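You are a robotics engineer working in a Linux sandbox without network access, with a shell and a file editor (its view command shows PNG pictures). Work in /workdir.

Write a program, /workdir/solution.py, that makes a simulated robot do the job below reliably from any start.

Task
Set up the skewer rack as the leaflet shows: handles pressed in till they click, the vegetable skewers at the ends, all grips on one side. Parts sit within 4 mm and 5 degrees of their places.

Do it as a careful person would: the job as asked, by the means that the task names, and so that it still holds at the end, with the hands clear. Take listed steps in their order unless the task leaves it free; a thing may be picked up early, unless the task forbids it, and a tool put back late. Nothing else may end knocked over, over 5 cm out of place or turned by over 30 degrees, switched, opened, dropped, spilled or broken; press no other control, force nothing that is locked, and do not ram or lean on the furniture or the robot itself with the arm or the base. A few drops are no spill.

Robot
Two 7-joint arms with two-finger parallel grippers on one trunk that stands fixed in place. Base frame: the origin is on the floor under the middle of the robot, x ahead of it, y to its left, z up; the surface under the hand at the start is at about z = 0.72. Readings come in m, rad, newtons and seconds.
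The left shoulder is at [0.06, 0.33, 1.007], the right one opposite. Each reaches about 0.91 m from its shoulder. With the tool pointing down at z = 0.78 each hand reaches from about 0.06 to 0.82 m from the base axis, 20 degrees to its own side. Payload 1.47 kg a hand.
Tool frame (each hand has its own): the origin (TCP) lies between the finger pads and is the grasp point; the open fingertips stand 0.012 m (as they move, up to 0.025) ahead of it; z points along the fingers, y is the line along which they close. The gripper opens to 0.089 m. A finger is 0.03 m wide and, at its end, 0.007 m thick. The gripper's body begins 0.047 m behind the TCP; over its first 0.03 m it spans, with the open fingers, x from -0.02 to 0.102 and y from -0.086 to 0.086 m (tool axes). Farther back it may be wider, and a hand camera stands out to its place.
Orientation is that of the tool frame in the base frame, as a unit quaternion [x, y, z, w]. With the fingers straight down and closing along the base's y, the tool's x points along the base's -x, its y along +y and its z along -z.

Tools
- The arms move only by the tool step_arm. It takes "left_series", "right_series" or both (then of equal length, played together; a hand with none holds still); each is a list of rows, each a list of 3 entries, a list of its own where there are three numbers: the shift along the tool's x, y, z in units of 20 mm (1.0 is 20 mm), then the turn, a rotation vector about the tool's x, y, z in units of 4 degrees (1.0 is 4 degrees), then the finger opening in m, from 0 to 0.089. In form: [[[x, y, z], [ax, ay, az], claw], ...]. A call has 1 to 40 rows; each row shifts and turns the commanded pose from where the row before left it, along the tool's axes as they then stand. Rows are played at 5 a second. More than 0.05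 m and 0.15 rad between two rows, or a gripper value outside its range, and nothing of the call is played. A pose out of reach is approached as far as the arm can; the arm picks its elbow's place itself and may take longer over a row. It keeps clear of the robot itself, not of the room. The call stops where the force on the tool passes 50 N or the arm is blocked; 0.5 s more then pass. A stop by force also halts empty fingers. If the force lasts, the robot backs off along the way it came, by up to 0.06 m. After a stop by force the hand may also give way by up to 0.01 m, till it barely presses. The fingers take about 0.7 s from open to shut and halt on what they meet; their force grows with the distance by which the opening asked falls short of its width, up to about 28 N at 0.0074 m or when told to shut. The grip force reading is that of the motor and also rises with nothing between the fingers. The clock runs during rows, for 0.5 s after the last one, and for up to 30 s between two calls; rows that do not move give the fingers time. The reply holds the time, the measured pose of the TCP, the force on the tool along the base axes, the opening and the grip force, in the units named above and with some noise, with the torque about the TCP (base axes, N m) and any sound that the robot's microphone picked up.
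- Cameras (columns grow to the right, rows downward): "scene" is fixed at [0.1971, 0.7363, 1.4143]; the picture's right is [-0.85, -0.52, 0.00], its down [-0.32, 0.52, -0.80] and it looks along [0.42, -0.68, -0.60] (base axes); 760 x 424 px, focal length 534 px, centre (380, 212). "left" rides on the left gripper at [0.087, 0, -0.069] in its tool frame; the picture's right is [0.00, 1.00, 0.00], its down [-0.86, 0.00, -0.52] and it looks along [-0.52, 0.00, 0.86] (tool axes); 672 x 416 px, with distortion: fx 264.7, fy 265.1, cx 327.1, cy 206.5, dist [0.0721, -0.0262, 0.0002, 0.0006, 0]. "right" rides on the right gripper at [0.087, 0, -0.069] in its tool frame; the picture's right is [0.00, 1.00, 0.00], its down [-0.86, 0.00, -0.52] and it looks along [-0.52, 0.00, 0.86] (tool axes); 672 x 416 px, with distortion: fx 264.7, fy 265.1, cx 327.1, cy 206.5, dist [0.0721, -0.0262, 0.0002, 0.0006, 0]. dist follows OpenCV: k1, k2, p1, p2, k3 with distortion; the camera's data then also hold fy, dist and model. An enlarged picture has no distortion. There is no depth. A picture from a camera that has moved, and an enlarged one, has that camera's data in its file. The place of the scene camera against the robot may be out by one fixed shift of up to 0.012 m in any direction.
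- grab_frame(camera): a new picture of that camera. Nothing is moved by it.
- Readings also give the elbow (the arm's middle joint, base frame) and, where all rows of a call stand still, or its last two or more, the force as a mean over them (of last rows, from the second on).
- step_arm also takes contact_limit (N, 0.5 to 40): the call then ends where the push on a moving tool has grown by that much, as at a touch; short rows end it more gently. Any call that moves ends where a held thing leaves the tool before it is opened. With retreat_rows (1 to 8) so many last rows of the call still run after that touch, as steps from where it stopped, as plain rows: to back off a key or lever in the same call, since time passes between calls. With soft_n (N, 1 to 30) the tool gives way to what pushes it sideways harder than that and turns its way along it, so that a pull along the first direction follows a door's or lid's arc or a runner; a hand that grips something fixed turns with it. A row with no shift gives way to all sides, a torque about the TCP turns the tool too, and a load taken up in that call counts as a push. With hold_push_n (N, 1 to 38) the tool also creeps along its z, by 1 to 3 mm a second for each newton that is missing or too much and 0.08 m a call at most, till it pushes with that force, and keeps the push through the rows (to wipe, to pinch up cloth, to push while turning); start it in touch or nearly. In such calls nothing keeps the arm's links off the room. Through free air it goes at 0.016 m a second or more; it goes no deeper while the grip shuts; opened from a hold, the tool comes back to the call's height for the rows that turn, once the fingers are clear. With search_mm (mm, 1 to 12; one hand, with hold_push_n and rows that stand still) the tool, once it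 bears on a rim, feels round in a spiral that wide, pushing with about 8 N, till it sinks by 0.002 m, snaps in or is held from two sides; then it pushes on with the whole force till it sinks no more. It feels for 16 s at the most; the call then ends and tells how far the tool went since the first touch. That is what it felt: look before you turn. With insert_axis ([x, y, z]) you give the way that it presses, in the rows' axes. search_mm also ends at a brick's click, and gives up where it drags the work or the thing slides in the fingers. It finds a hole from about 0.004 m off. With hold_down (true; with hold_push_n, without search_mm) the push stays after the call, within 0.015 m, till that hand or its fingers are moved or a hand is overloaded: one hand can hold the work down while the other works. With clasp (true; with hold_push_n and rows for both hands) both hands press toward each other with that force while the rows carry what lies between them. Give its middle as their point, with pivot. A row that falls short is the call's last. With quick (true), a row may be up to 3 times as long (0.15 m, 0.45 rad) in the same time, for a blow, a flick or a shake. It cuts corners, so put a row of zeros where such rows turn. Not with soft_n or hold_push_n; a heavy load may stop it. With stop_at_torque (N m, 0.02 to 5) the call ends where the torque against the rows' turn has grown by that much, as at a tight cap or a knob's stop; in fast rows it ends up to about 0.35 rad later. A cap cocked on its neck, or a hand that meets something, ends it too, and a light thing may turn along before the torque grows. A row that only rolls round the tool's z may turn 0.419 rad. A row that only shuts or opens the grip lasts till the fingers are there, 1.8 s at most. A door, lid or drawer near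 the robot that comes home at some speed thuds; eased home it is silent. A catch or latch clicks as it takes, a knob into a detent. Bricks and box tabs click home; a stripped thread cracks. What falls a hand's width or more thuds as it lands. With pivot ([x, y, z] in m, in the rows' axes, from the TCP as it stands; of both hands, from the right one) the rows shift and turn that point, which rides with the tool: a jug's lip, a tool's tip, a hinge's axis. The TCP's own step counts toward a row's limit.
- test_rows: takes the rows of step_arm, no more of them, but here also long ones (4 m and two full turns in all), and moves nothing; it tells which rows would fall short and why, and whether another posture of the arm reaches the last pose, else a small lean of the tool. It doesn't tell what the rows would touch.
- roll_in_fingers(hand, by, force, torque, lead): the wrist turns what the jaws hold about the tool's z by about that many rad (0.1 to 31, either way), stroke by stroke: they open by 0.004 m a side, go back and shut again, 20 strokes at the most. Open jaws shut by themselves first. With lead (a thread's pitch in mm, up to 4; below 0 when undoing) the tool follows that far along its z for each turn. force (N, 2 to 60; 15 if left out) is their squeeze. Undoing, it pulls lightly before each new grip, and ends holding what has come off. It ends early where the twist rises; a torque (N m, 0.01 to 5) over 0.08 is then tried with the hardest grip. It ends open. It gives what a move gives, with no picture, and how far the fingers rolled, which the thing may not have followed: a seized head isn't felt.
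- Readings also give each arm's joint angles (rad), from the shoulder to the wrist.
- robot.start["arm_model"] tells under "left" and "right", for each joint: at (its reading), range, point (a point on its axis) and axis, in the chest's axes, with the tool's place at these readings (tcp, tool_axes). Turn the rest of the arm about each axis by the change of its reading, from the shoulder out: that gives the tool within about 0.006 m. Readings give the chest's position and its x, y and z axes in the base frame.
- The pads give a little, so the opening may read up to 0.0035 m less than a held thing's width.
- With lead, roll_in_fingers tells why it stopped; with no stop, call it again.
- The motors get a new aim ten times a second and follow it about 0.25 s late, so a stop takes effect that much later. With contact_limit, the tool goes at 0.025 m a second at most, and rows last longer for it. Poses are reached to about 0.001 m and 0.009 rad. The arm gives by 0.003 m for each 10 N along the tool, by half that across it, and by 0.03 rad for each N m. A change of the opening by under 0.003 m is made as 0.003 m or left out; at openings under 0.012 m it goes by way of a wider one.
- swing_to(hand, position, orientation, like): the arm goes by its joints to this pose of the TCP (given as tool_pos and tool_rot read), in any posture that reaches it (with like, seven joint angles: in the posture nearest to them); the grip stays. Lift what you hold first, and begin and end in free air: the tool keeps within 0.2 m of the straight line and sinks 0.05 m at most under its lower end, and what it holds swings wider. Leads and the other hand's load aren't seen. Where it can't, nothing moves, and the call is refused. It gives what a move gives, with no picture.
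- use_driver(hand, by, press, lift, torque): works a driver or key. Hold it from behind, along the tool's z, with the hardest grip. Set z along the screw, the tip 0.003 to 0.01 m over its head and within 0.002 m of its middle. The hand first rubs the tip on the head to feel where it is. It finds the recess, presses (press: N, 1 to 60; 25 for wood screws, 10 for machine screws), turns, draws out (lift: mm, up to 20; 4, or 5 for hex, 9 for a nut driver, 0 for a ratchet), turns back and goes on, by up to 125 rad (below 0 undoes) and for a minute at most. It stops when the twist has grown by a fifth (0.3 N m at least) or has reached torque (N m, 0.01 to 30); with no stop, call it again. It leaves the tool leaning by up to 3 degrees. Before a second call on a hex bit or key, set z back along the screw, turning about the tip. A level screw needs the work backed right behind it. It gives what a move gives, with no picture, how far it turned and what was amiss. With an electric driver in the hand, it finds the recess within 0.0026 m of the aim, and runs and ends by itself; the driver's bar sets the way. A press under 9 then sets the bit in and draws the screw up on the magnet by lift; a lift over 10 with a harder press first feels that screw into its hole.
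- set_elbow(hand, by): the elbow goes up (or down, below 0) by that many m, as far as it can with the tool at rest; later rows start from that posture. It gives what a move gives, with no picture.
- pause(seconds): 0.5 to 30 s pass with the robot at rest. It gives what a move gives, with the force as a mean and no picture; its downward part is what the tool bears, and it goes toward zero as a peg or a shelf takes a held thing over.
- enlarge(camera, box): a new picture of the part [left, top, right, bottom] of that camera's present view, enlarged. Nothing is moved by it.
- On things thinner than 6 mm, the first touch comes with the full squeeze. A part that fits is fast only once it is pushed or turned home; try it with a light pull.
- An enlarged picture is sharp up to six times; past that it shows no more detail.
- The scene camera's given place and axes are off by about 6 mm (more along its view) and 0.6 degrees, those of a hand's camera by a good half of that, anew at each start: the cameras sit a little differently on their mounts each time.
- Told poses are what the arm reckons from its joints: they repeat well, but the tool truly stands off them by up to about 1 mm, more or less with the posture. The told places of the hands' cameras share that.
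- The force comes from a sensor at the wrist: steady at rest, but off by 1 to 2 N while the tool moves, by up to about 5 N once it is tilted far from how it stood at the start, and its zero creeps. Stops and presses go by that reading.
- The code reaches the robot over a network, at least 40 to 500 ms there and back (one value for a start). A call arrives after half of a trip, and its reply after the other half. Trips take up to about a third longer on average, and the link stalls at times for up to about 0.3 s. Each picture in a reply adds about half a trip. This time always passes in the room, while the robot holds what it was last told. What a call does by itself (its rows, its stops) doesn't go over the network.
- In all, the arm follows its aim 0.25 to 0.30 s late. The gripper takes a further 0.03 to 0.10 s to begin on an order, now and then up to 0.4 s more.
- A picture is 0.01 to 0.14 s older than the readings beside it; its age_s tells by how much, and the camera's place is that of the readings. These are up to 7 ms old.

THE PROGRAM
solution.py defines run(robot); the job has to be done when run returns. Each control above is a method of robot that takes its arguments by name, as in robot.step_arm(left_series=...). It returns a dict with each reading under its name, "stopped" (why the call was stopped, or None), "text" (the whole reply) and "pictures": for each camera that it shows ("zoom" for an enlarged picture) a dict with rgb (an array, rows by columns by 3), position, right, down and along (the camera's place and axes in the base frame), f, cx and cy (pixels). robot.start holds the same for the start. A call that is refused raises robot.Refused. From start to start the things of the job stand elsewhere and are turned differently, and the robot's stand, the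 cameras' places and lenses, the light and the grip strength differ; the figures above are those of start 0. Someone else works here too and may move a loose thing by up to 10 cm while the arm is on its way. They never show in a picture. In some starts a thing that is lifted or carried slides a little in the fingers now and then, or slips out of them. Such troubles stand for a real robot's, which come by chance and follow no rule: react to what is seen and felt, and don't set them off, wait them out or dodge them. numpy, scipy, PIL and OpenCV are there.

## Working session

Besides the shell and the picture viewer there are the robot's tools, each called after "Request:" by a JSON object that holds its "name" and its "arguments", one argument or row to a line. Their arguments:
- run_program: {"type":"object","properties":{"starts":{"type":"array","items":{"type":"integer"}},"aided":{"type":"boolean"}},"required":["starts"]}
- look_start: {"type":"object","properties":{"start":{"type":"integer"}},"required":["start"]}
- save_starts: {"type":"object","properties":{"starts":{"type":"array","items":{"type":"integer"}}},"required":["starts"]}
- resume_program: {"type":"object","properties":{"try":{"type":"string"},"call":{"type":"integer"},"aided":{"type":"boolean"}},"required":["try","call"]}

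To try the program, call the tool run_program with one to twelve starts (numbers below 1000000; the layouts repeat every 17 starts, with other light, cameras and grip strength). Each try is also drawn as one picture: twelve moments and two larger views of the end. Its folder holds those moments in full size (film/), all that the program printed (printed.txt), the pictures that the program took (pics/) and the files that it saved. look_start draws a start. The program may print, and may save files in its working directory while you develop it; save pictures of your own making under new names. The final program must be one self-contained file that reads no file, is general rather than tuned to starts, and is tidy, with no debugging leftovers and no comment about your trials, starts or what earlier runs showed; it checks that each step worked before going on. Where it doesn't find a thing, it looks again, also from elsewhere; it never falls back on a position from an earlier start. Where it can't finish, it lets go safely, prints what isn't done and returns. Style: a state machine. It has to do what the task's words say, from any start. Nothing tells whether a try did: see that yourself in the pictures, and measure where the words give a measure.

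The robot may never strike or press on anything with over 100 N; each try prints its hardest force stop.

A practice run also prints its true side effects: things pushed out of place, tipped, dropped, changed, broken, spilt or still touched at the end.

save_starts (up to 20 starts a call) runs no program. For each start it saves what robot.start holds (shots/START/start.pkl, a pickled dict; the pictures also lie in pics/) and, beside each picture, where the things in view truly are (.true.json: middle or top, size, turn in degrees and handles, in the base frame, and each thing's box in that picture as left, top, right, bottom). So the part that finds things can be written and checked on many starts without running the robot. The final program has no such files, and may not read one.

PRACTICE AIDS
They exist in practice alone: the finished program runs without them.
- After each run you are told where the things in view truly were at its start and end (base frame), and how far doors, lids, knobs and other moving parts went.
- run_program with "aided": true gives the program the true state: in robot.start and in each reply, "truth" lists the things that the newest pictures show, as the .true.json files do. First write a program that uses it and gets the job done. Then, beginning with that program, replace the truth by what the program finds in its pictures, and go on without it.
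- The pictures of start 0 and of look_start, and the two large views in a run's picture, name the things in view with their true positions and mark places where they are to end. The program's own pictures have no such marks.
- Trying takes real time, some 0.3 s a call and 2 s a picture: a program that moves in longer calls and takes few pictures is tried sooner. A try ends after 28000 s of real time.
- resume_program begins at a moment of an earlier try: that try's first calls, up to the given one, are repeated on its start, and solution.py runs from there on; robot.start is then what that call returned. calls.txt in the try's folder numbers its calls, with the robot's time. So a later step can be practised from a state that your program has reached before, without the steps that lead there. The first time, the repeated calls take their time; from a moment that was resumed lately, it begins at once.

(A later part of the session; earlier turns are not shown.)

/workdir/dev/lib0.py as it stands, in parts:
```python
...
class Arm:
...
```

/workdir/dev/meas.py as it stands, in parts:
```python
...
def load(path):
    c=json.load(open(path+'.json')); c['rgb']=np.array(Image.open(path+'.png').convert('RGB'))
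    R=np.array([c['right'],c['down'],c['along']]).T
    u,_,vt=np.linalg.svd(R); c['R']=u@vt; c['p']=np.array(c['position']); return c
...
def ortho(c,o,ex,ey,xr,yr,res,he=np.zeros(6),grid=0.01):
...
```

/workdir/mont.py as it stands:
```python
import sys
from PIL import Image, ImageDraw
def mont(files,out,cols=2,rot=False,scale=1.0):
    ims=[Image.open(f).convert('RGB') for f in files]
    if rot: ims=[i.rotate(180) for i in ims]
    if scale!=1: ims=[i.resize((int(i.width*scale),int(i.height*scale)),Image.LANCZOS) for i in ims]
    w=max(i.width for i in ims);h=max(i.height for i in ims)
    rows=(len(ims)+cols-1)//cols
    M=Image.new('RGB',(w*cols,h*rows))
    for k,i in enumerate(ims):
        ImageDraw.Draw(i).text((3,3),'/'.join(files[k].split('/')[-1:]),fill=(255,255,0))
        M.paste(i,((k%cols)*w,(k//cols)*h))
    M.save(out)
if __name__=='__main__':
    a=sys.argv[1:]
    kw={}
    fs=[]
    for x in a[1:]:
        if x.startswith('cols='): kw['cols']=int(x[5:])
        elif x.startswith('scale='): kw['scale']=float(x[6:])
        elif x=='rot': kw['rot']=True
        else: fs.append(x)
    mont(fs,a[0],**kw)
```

View /workdir/v/a.png

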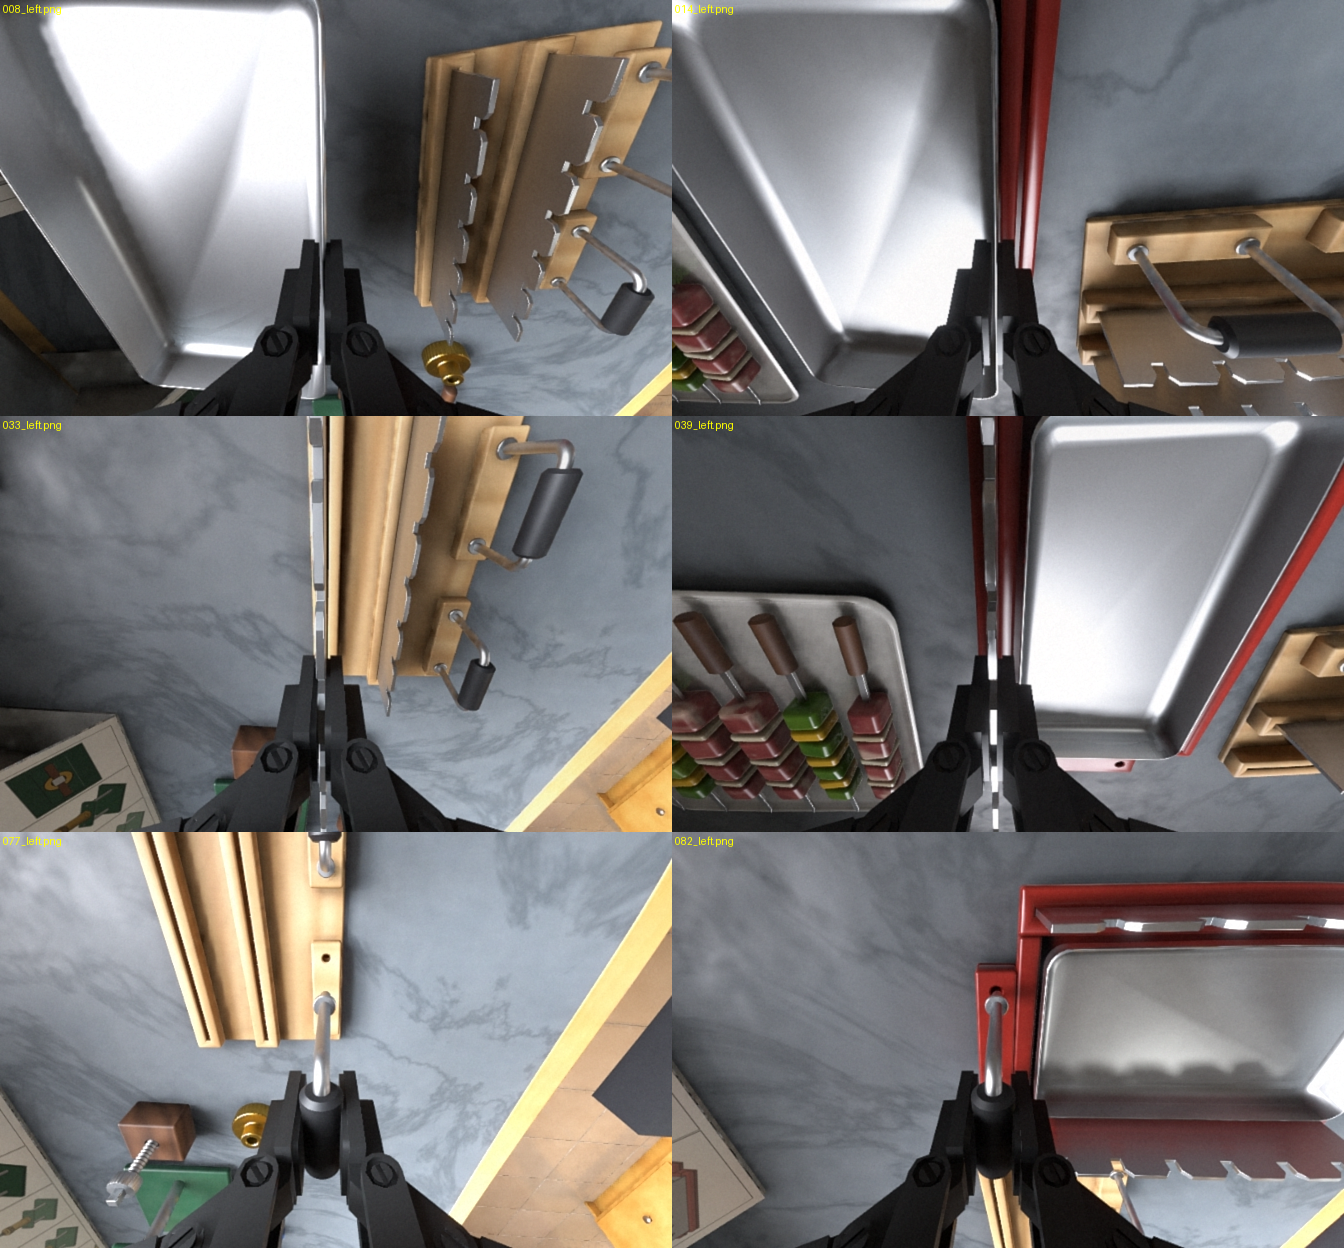

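```bash
cd /workdir/dev; cat > m4.py <<'E'
from meas import *
import pickle
he=np.load('he10.npy')[:6]; he[2]+=0.001
c=load('../runs/003_start10/pics/000_left')
s=pickle.load(open('../shots/10/start.pkl','rb'))
p=np.array(s['left_tool_pos']); R=Rot.from_quat(s['left_tool_rot']).as_matrix()
out=[]
for sy in (1,-1):
    im=ortho(c,p+R@[0,sy*0.0445,0],R[:,0],-R[:,2],(-0.035,0.035),(-0.03,0.05),0.00014,he)
    out.append(np.clip(im[:570,:500]*2.0,0,255).astype(np.uint8))
Image.fromarray(np.hstack(out)).save('../v/a.png')
E
python3 m4.py; cd ..; python3 mont.py v/b.png cols=4 scale=0.6 $(for i in 1 2 3 4 5 6 7 8 9 11 12 13 14 15 16; do echo shots/$i/pics/000_left.png; done) $(for i in 1 3 8 9 11; do echo shots/$i/pics/000_right.png; done)
```

```text
(no output)
```

View /workdir/v/a.png

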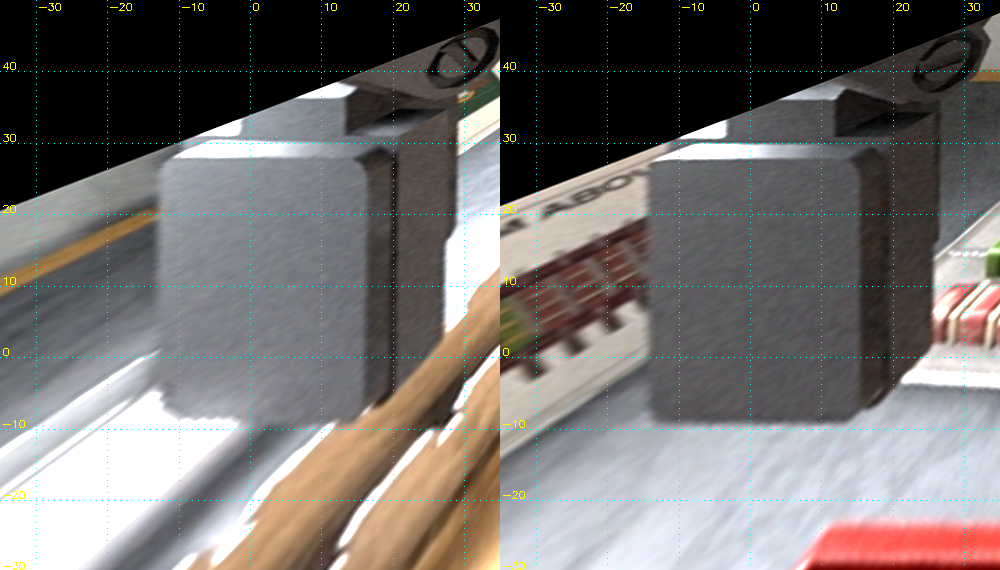

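View /workdir/v/b.png

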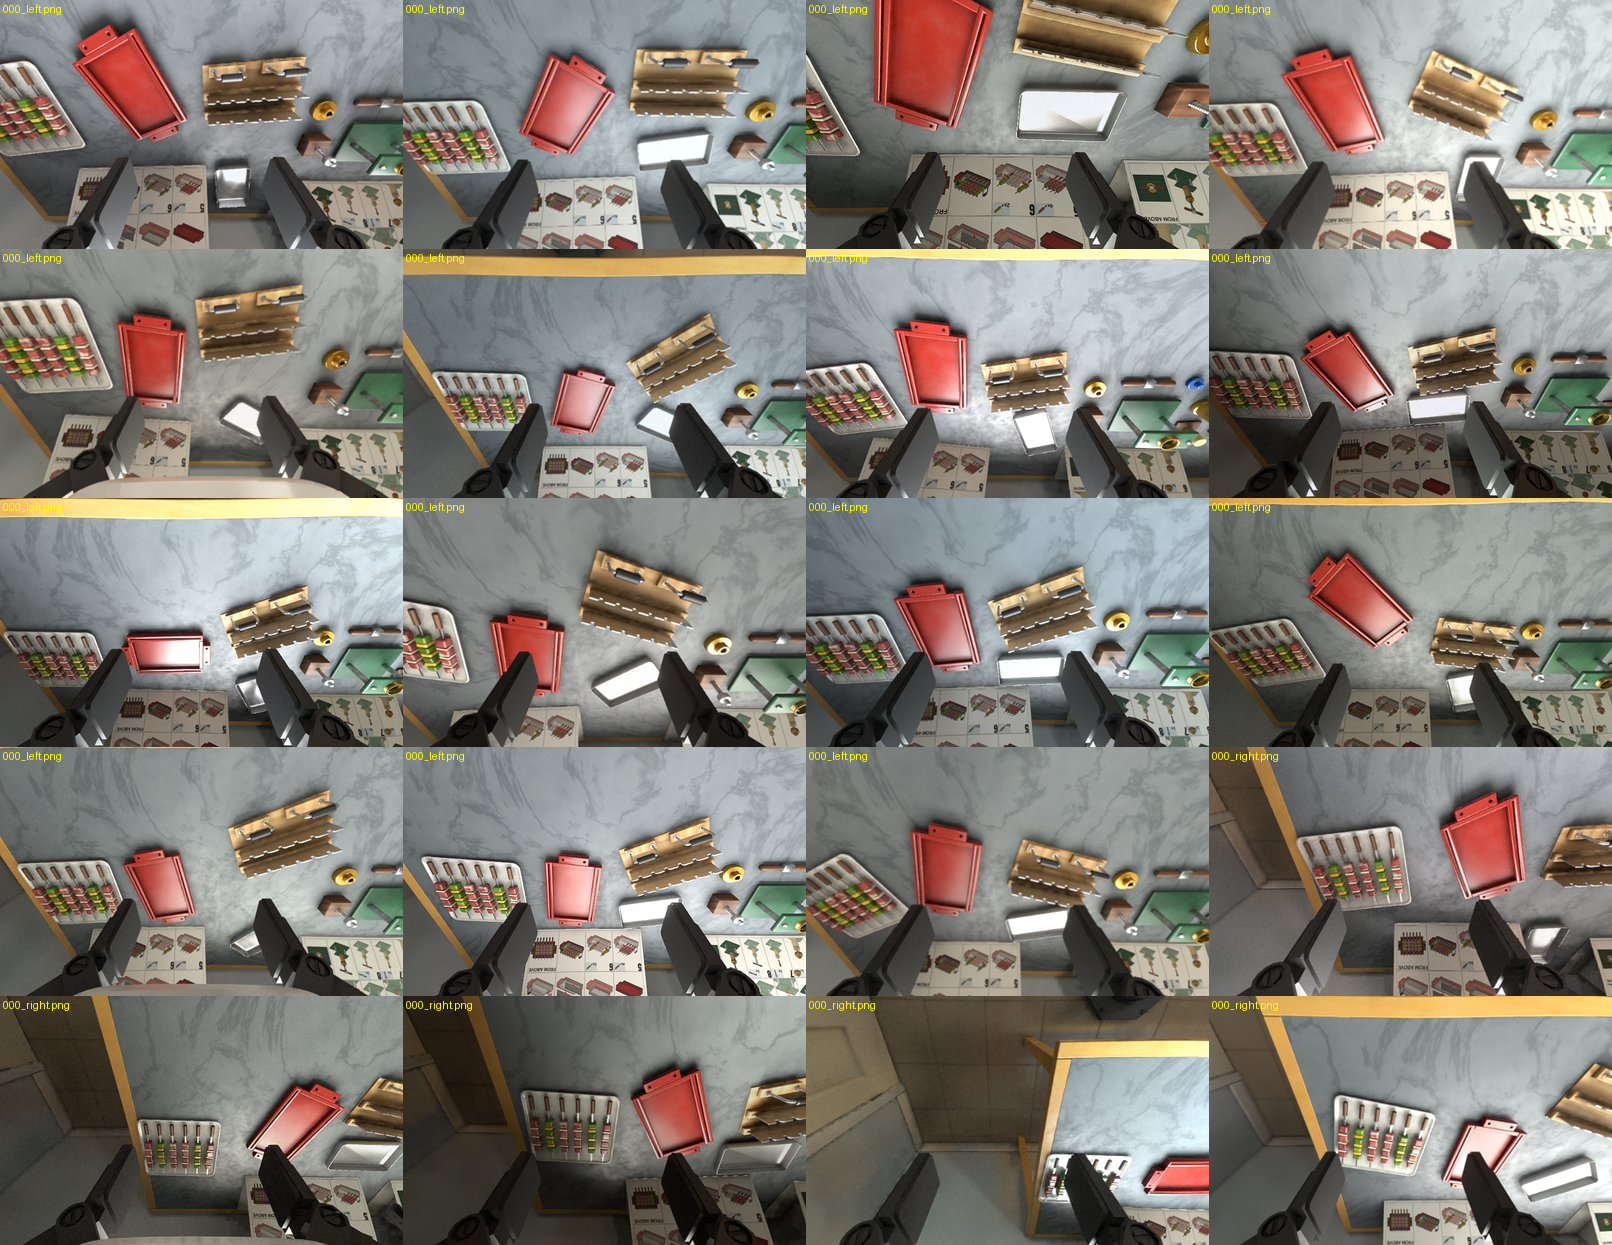

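```bash
cd /workdir; cat > dev/t.py <<'E'
import io,contextlib
def run(robot):
    L=Arm(robot,'left'); R=Arm(robot,'right')
    rng=np.random.default_rng(0)
    def q(f,*a,**k):
        with contextlib.redirect_stdout(io.StringIO()): return f(*a,**k)
    q(R.go,[0.35,-0.45,1.04],0)
    q(L.go,[0.55,0.05,0.85],90,0)
    def err(): return np.r_[(L.p-L.cp)*1000,np.degrees(Rot.from_matrix(L.R@L.cR.T).as_rotvec())]
    t0=time.time()
    for name,step,still in [('fast',0.04,0),('fast+still2',0.04,2),('fast+still6',0.04,6),('mid+2',0.008,2),('slow+2',0.002,2)]:
        E=[]
        for k in range(7):
            p=np.array([0.55,0.05,0.85])+rng.uniform(-0.012,0.012,3); y=90+rng.uniform(-3,3)
            q(L.go,p,y,step=step,still=still); E.append(err())
        E=np.array(E); print(name,'mean',np.round(E.mean(0),2),'sd',np.round(E.std(0),2),'max',np.round(abs(E).max(0),2))
    print(time.time()-t0,L.rep['t'])
    for amp in (0.002,0.004):
      E=[]
      for k in range(7):
        p=np.array([0.55,0.05,0.85])+rng.uniform(-0.012,0.012,3); y=90+rng.uniform(-3,3)
        q(L.go,p+[0,0,amp],y,step=0.04,still=1); q(L.go,p,y,still=2); E.append(err())
      E=np.array(E); print('dip',amp,'mean',np.round(E.mean(0),2),'sd',np.round(E.std(0),2),'max',np.round(abs(E).max(0),2))
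    for d in (0.3,0.3,0.3,0.3,0.3,-0.3,-0.3,-0.3,-0.3,-0.3):
        q(L.go,None,L.yaw+d,still=2); print(d,np.round(err(),2),L.rep['left_joint angles'])
    for k in range(6):
        q(L.go,L.cp-[0,0,0.003],still=2); print('z',np.round(err(),2),L.rep['left_joint angles'])
    print(robot.test_rows(left_series=[[[0,-20,0],[0,0,0],0.05]])['text'])
    try: print(robot.test_rows(left_series=[[[0,20,0],[0,0,0],0.05]]).keys())
    except Exception as e: print(e)
E
cat dev/lib0.py dev/t.py > solution.py
```

```text
(no output)
```

Request:
{"name": "run_program", "arguments": {
  "starts": [5]
}}

```text
start 5: the program ran to its end; ended at 137 s after 83 calls; force stops 0; side effects: none; picture: runs/006_start5/film.png
truly, at the start (base frame, m): skewer rack base middle [0.574, 0.02, 0.731], turned 173.0 degrees; drip pan middle [0.791, 0.33, 0.733], turned -124.0 degrees; notched rail middle [0.459, 0.26, 0.756], turned -83.0 degrees; notched rail middle [0.513, 0.266, 0.756], turned -83.0 degrees; vegetable skewer middle [0.525, -0.186, 0.737], turned -86.0 degrees; lamb skewer middle [0.522, -0.145, 0.737], turned -88.0 degrees; lamb skewer middle [0.527, -0.227, 0.737], turned -86.0 degrees; lamb skewer middle [0.534, -0.35, 0.737], turned -87.0 degrees; lamb skewer middle [0.529, -0.268, 0.737], turned -86.0 degrees; vegetable skewer middle [0.532, -0.309, 0.737], turned -87.0 degrees; rack handle middle [0.394, 0.313, 0.765], turned 7.0 degrees; rack handle middle [0.408, 0.193, 0.765], turned 7.0 degrees; skewer platter middle [0.531, -0.247, 0.725], turned -87.0 degrees; rail holder middle [0.457, 0.259, 0.73], turned -83.0 degrees
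truly, at the end (base frame, m): skewer rack base middle [0.574, 0.02, 0.731], turned 173.0 degrees; drip pan middle [0.791, 0.33, 0.733], turned -124.0 degrees; notched rail middle [0.459, 0.26, 0.756], turned -83.0 degrees; notched rail middle [0.513, 0.266, 0.756], turned -83.0 degrees; vegetable skewer middle [0.525, -0.186, 0.737], turned -86.0 degrees; lamb skewer middle [0.522, -0.145, 0.737], turned -88.0 degrees; lamb skewer middle [0.527, -0.227, 0.737], turned -86.0 degrees; lamb skewer middle [0.534, -0.35, 0.737], turned -87.0 degrees; lamb skewer middle [0.529, -0.268, 0.737], turned -86.0 degrees; vegetable skewer middle [0.532, -0.309, 0.737], turned -87.0 degrees; rack handle middle [0.394, 0.313, 0.765], turned 7.0 degrees; rack handle middle [0.408, 0.193, 0.765], turned 7.0 degrees; rail holder middle [0.457, 0.259, 0.73], turned -83.0 degrees; skewer platter middle [0.531, -0.247, 0.725], turned -87.0 degrees; skewer rack leaflet middle [0.894, -0.099, 0.838], turned -96.0 degrees
[1.02 1.11 0.83 0.24 0.32 0.4 ]
fast+still2 mean [-0.59  0.26 -0.65 -0.11  0.12 -0.05] sd [0.22 0.22 0.25 0.04 0.07 0.14] max [0.85 0.49 0.97 0.16 0.24 0.28]
fast+still6 mean [-0.58  0.2  -0.6  -0.1   0.01 -0.09] sd [0.17 0.16 0.2  0.07 0.07 0.11] max [0.81 0.42 0.84 0.16 0.16 0.22]
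mid+2 mean [-0.17  0.28 -0.68 -0.07  0.09 -0.15] sd [0.24 0.26 0.29 0.03 0.03 0.15] max [0.37 0.7  1.06 0.08 0.16 0.38]
slow+2 mean [-0.51  0.17 -0.27 -0.12  0.05 -0.1 ] sd [0.55 0.2  0.36 0.07 0.07 0.17] max [1.23 0.52 0.89 0.16 0.16 0.37]
38.57448363304138 72.3
dip 0.002 mean [-1.18  0.57 -0.05 -0.08  0.08  0.02] sd [0.22 0.23 0.16 0.06 0.06 0.14] max [1.57 0.85 0.28 0.16 0.16 0.24]
dip 0.004 mean [-0.92  0.34 -0.09 -0.13  0.03 -0.05] sd [0.21 0.28 0.2  0.04 0.04 0.18] max [1.08 0.71 0.49 0.16 0.08 0.27]
0.3 [-0.46 -0.03 -0.07 -0.08  0.08 -0.08] [0.768, 0.452, -0.269, 1.768, 0.147, 0.941, -1.121]
0.3 [-0.46 -0.03 -0.07 -0.08  0.08 -0.38] [0.768, 0.452, -0.269, 1.768, 0.147, 0.941, -1.121]
0.3 [-0.46 -0.03 -0.07 -0.08  0.08 -0.19] [0.768, 0.452, -0.271, 1.768, 0.147, 0.941, -1.112]
0.3 [-0.46 -0.03 -0.07 -0.16 -0.    0.15] [0.77, 0.452, -0.271, 1.768, 0.147, 0.941, -1.105]
0.3 [-0.46 -0.03 -0.07 -0.16 -0.   -0.15] [0.77, 0.452, -0.271, 1.768, 0.147, 0.941, -1.105]
-0.3 [-0.46 -0.03 -0.07 -0.16 -0.    0.15] [0.77, 0.452, -0.271, 1.768, 0.147, 0.941, -1.105]
-0.3 [-0.46 -0.03  0.03 -0.16 -0.   -0.11] [0.768, 0.452, -0.269, 1.768, 0.147, 0.941, -1.112]
-0.3 [-0.36 -0.03 -0.07 -0.16 -0.    0.19] [0.768, 0.452, -0.269, 1.768, 0.147, 0.941, -1.112]
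-0.3 [-0.36 -0.03  0.03 -0.16 -0.   -0.08] [0.766, 0.452, -0.267, 1.768, 0.145, 0.941, -1.121]
-0.3 [-0.36 -0.03  0.03 -0.16 -0.   -0.27] [0.764, 0.452, -0.265, 1.768, 0.145, 0.941, -1.129]
z [-0.56  0.17 -0.07 -0.16 -0.   -0.27] [0.764, 0.456, -0.265, 1.772, 0.147, 0.934, -1.129]
z [-0.66 -0.03  0.33 -0.16 -0.   -0.27] [0.763, 0.461, -0.264, 1.773, 0.147, 0.927, -1.129]
z [-1.06  0.77  0.13 -0.16 -0.   -0.27] [0.761, 0.463, -0.262, 1.778, 0.148, 0.918, -1.133]
z [-1.46  0.37 -0.17 -0.16 -0.   -0.27] [0.761, 0.468, -0.26, 1.784, 0.148, 0.911, -1.131]
z [-1.26  0.27 -0.07 -0.16 -0.   -0.27] [0.761, 0.471, -0.258, 1.785, 0.15, 0.904, -1.133]
z [-1.36  0.17 -0.17 -0.16 -0.   -0.27] [0.759, 0.476, -0.257, 1.787, 0.152, 0.897, -1.133]
left hand would fall short: row 1 (row 1: the arm is stretched; short by 0.231 m and 0.0 rad; no clear posture reaches the last pose from here)
dict_keys(['stopped', 'text', 'every row is in reach', 'pictures'])
```

```bash
cd /workdir; cat runs/006_start5/printed.txt | cut -c1-400
```

```text
fast mean [-0.54  0.01 -0.41 -0.09  0.19 -0.07] sd [0.3  0.53 0.25 0.08 0.08 0.14] max [1.02 1.11 0.83 0.24 0.32 0.4 ]
fast+still2 mean [-0.59  0.26 -0.65 -0.11  0.12 -0.05] sd [0.22 0.22 0.25 0.04 0.07 0.14] max [0.85 0.49 0.97 0.16 0.24 0.28]
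fast+still6 mean [-0.58  0.2  -0.6  -0.1   0.01 -0.09] sd [0.17 0.16 0.2  0.07 0.07 0.11] max [0.81 0.42 0.84 0.16 0.16 0.22]
mid+2 mean [-0.17  0.28 -0.68 -0.07  0.09 -0.15] sd [0.24 0.26 0.29 0.03 0.03 0.15] max [0.37 0.7  1.06 0.08 0.16 0.38]
slow+2 mean [-0.51  0.17 -0.27 -0.12  0.05 -0.1 ] sd [0.55 0.2  0.36 0.07 0.07 0.17] max [1.23 0.52 0.89 0.16 0.16 0.37]
38.57448363304138 72.3
dip 0.002 mean [-1.18  0.57 -0.05 -0.08  0.08  0.02] sd [0.22 0.23 0.16 0.06 0.06 0.14] max [1.57 0.85 0.28 0.16 0.16 0.24]
dip 0.004 mean [-0.92  0.34 -0.09 -0.13  0.03 -0.05] sd [0.21 0.28 0.2  0.04 0.04 0.18] max [1.08 0.71 0.49 0.16 0.08 0.27]
0.3 [-0.46 -0.03 -0.07 -0.08  0.08 -0.08] [0.768, 0.452, -0.269, 1.768, 0.147, 0.941, -1.121]
0.3 [-0.46 -0.03 -0.07 -0.08  0.08 -0.38] [0.768, 0.452, -0.269, 1.768, 0.147, 0.941, -1.121]
0.3 [-0.46 -0.03 -0.07 -0.08  0.08 -0.19] [0.768, 0.452, -0.271, 1.768, 0.147, 0.941, -1.112]
0.3 [-0.46 -0.03 -0.07 -0.16 -0.    0.15] [0.77, 0.452, -0.271, 1.768, 0.147, 0.941, -1.105]
0.3 [-0.46 -0.03 -0.07 -0.16 -0.   -0.15] [0.77, 0.452, -0.271, 1.768, 0.147, 0.941, -1.105]
-0.3 [-0.46 -0.03 -0.07 -0.16 -0.    0.15] [0.77, 0.452, -0.271, 1.768, 0.147, 0.941, -1.105]
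-0.3 [-0.46 -0.03  0.03 -0.16 -0.   -0.11] [0.768, 0.452, -0.269, 1.768, 0.147, 0.941, -1.112]
-0.3 [-0.36 -0.03 -0.07 -0.16 -0.    0.19] [0.768, 0.452, -0.269, 1.768, 0.147, 0.941, -1.112]
-0.3 [-0.36 -0.03  0.03 -0.16 -0.   -0.08] [0.766, 0.452, -0.267, 1.768, 0.145, 0.941, -1.121]
-0.3 [-0.36 -0.03  0.03 -0.16 -0.   -0.27] [0.764, 0.452, -0.265, 1.768, 0.145, 0.941, -1.129]
z [-0.56  0.17 -0.07 -0.16 -0.   -0.27] [0.764, 0.456, -0.265, 1.772, 0.147, 0.934, -1.129]
z [-0.66 -0.03  0.33 -0.16 -0.   -0.27] [0.763, 0.461, -0.264, 1.773, 0.147, 0.927, -1.129]
z [-1.06  0.77  0.13 -0.16 -0.   -0.27] [0.761, 0.463, -0.262, 1.778, 0.148, 0.918, -1.133]
z [-1.46  0.37 -0.17 -0.16 -0.   -0.27] [0.761, 0.468, -0.26, 1.784, 0.148, 0.911, -1.131]
z [-1.26  0.27 -0.07 -0.16 -0.   -0.27] [0.761, 0.471, -0.258, 1.785, 0.15, 0.904, -1.133]
z [-1.36  0.17 -0.17 -0.16 -0.   -0.27] [0.759, 0.476, -0.257, 1.787, 0.152, 0.897, -1.133]
left hand would fall short: row 1 (row 1: the arm is stretched; short by 0.231 m and 0.0 rad; no clear posture reaches the last pose from here)
dict_keys(['stopped', 'text', 'every row is in reach', 'pictures'])
```

```bash
cd /workdir && ls -la . dev runs && cat dev/lib0.py && cat dev/meas.py && cat summ.py mont.py
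```

```text
.:
total 48
drwxr-xr-x  8 agent agent 4096 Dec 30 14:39 .
drwxr-xr-x 22 root  root  4096 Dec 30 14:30 ..
drwxr-xr-x  2 agent agent 4096 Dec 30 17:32 dev
-rw-r--r--  1 agent agent  896 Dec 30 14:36 mont.py
drwxr-xr-x  2 agent agent 4096 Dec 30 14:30 pics
drwxr-xr-x  7 agent agent 4096 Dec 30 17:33 runs
drwxr-xr-x 19 agent agent 4096 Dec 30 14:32 shots
-rw-r--r--  1 agent agent 4957 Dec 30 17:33 solution.py
drwxr-xr-x  3 agent agent 4096 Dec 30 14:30 start0
-rw-r--r--  1 agent agent  551 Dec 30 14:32 summ.py
drwxr-xr-x  2 agent agent 4096 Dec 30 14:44 v

dev:
total 40
drwxr-xr-x 2 agent agent 4096 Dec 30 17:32 .
drwxr-xr-x 8 agent agent 4096 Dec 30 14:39 ..
-rw-r--r-- 1 agent agent  224 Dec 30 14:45 he10.npy
-rw-r--r-- 1 agent agent 3252 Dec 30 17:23 lib0.py
-rw-r--r-- 1 agent agent 2189 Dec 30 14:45 m1.py
-rw-r--r-- 1 agent agent 1021 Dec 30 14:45 m2.py
-rw-r--r-- 1 agent agent  294 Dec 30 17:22 m3.py
-rw-r--r-- 1 agent agent  480 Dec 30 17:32 m4.py
-rw-r--r-- 1 agent agent 1554 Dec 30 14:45 meas.py
-rw-r--r-- 1 agent agent 1705 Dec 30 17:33 t.py

runs:
total 28
drwxr-xr-x 7 agent agent 4096 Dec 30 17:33 .
drwxr-xr-x 8 agent agent 4096 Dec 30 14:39 ..
drwxr-xr-x 4 agent agent 4096 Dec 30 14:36 002_start0
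drwxr-xr-x 4 agent agent 4096 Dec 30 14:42 003_start10
drwxr-xr-x 4 agent agent 4096 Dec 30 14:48 004_start10
drwxr-xr-x 4 agent agent 4096 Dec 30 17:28 005_start10
drwxr-xr-x 4 agent agent 4096 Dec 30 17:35 006_start5
import numpy as np, pickle, time
from scipy.spatial.transform import Rotation as Rot
R0=np.array([[-1,0,0],[0,1,0],[0,0,-1.]])
CAM=np.array([0.087,0,-0.069])
def down(yaw=0.0, pitch=0.0, roll=0.0):
    return Rot.from_euler('ZYX',[yaw,pitch,roll],degrees=True).as_matrix()@R0
class Arm:
    def __init__(s,robot,side):
        s.r=robot; s.side=side; s.upd(robot.start); s.claw=0.089; s.yaw=0;s.pitch=0;s.roll=0
        s.cp=s.p.copy(); s.cR=s.R.copy()
    def upd(s,rep):
        s.p=np.array(rep[s.side+'_tool_pos']); s.R=Rot.from_quat(rep[s.side+'_tool_rot']).as_matrix(); s.rep=rep
    def go(s,p=None,yaw=None,pitch=None,roll=None,step=0.04,claw=None,still=0,tag='',**kw):
        p=np.array(s.cp if p is None else p,float)
        if yaw is None: yaw=s.yaw
        if pitch is None: pitch=s.pitch
        if roll is None: roll=s.roll
        if claw is not None: s.claw=claw
        a0=np.array([s.yaw,s.pitch,s.roll],float);a1=np.array([yaw,pitch,roll],float)
        n=int(max(1,np.ceil(np.linalg.norm(p-s.cp)/step),np.ceil(np.linalg.norm(a1-a0)/7)))
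        rows=[];Rc=s.cR
        for i in range(n):
            Rn=down(*(a0+(a1-a0)*(i+1)/n))
            rv=Rot.from_matrix(Rc.T@Rn).as_rotvec()
            if np.linalg.norm(rv)>0.149: rv*=0.149/np.linalg.norm(rv)
            rows.append([(Rc.T@(p-s.cp)/n/0.02).tolist(),(np.degrees(rv)/4).tolist(),s.claw])
            Rc=Rc@Rot.from_rotvec(rv).as_matrix()
        rows+=[[[0,0,0],[0,0,0],s.claw]]*still
        for k in range(0,len(rows),40):
            rep=s.r.step_arm(**{s.side+'_series':rows[k:k+40]},**kw)
            if rep['stopped']: break
        s.upd(rep); s.yaw,s.pitch,s.roll=a1
        R=down(*a1)
        if rep['stopped'] or 'hold_push_n' in kw:
            d=p-s.cp
            s.cp=s.cp+d*((s.p-s.cp)@d)/(d@d) if d@d>1e-8 and 'hold_push_n' not in kw else s.p.copy()
            s.cR=R
        else: s.cp=p; s.cR=Rc
        extra={k:v for k,v in rep.items() if not k.startswith(('left','right','chest')) and k not in('text','t','truth','pictures','stopped')}
        print(tag,s.side[0],np.round(s.p,4),a1,'err',np.round((s.p-p)*1000,1),np.round(np.degrees(Rot.from_matrix(R.T@s.R).as_rotvec()),2),'F',rep[s.side+'_wrist_force'],'T',rep[s.side+'_ft_torque'],'w',rep[s.side+'_width'],rep[s.side+'_finger_force'],'t',rep['t'],(rep['stopped'] or '')[:200],extra or '')
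        return rep
    def look(s,target,dist,yaw,pitch=31,roll=0):
        R=down(yaw,pitch,roll)
        ax=R@np.array([-0.52,0,0.856])
        return s.go(np.array(target)-ax*dist-R@CAM,yaw,pitch,roll,still=2)
    def shot(s,zoom=None,at=None):
        if zoom is None: return s.r.grab_frame(camera=s.side)
        c=np.array([327.,206.])
        if at is not None:
            q=s.R.T@(np.array(at)-s.p)-CAM
            d=q@[-0.517,0,0.856]
            c=c+264.7*np.array([q[1],q@[-0.856,0,-0.517]])/d
        w,h=336/zoom,208/zoom
        c=np.clip(c,[w,h],[672-w,416-h])
        return s.r.enlarge(camera=s.side,box=[int(c[0]-w),int(c[1]-h),int(c[0]+w),int(c[1]+h)])
def tr(rep,name):
    for t in rep.get('truth',[]):
        if name in t['name']: print('   TRUE',t['name'],t['centre'],t['yaw'],t['tilt'],t['foot_top_z'])
def uv(a): return np.array([np.cos(np.radians(a)),np.sin(np.radians(a)),0])
import json,numpy as np,cv2
from PIL import Image
from scipy.spatial.transform import Rotation as Rot
from scipy.optimize import least_squares
def load(path):
    c=json.load(open(path+'.json')); c['rgb']=np.array(Image.open(path+'.png').convert('RGB'))
    R=np.array([c['right'],c['down'],c['along']]).T
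    u,_,vt=np.linalg.svd(R); c['R']=u@vt; c['p']=np.array(c['position']); return c
def proj(c,X,he=np.zeros(6)):
    R=c['R']@Rot.from_rotvec(he[3:]).as_matrix(); p=c['p']+c['R']@he[:3]
    q=(np.asarray(X)-p)@R
    x,y=q[...,0]/q[...,2],q[...,1]/q[...,2]
    if 'dist' in c:
        k1,k2,p1,p2,k3=c['dist']; r2=x*x+y*y; g=1+k1*r2+k2*r2*r2
        x,y=x*g+2*p1*x*y+p2*(r2+2*x*x),y*g+p1*(r2+2*y*y)+2*p2*x*y
    return np.stack([c['f']*x+c['cx'],c.get('fy',c['f'])*y+c['cy']],-1)
def ortho(c,o,ex,ey,xr,yr,res,he=np.zeros(6),grid=0.01):
    xs=np.arange(xr[0],xr[1],res); ys=np.arange(yr[1],yr[0],-res)
    X=np.array(o)+xs[None,:,None]*np.array(ex)+ys[:,None,None]*np.array(ey)
    uv=proj(c,X,he).astype(np.float32)
    im=cv2.remap(c['rgb'],uv[...,0],uv[...,1],cv2.INTER_CUBIC)
    if grid:
        for g in np.arange(np.ceil(xr[0]/grid),xr[1]/grid):
            u=int(round((g*grid-xr[0])/res)); im[::6,min(u,im.shape[1]-1)]=(0,255,255); cv2.putText(im,str(int(round(g*grid*1000))),(u+2,10),0,0.35,(255,255,0))
        for g in np.arange(np.ceil(yr[0]/grid),yr[1]/grid):
            v=int(round((yr[1]-g*grid)/res)); im[min(v,im.shape[0]-1),::6]=(0,255,255); cv2.putText(im,str(int(round(g*grid*1000))),(2,v-2),0,0.35,(255,255,0))
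    return im
import json,pickle,glob
import numpy as np
for i in range(17):
    T={}
    for c in ['scene','left','right']:
        for t in json.load(open(f'shots/{i}/pics/000_{c}.true.json'))['things']:
            T[(t['name'],tuple(t['centre']))]=t
    s=pickle.load(open(f'shots/{i}/start.pkl','rb'))
    print('---',i,s['left_tool_pos'],s['right_tool_pos'],s['pictures']['scene']['position'],s['pictures']['scene']['f'], s['pictures']['left']['f'])
    for k in sorted(T):
        t=T[k]; print('  ',t['name'],t['centre'],t['size'],t['yaw'],t['foot_top_z'])
import sys
from PIL import Image, ImageDraw
def mont(files,out,cols=2,rot=False,scale=1.0):
    ims=[Image.open(f).convert('RGB') for f in files]
    if rot: ims=[i.rotate(180) for i in ims]
    if scale!=1: ims=[i.resize((int(i.width*scale),int(i.height*scale)),Image.LANCZOS) for i in ims]
    w=max(i.width for i in ims);h=max(i.height for i in ims)
    rows=(len(ims)+cols-1)//cols
    M=Image.new('RGB',(w*cols,h*rows))
    for k,i in enumerate(ims):
        ImageDraw.Draw(i).text((3,3),'/'.join(files[k].split('/')[-1:]),fill=(255,255,0))
        M.paste(i,((k%cols)*w,(k//cols)*h))
    M.save(out)
if __name__=='__main__':
    a=sys.argv[1:]
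    kw={}
    fs=[]
    for x in a[1:]:
        if x.startswith('cols='): kw['cols']=int(x[5:])
        elif x.startswith('scale='): kw['scale']=float(x[6:])
        elif x=='rot': kw['rot']=True
        else: fs.append(x)
    mont(fs,a[0],**kw)
```

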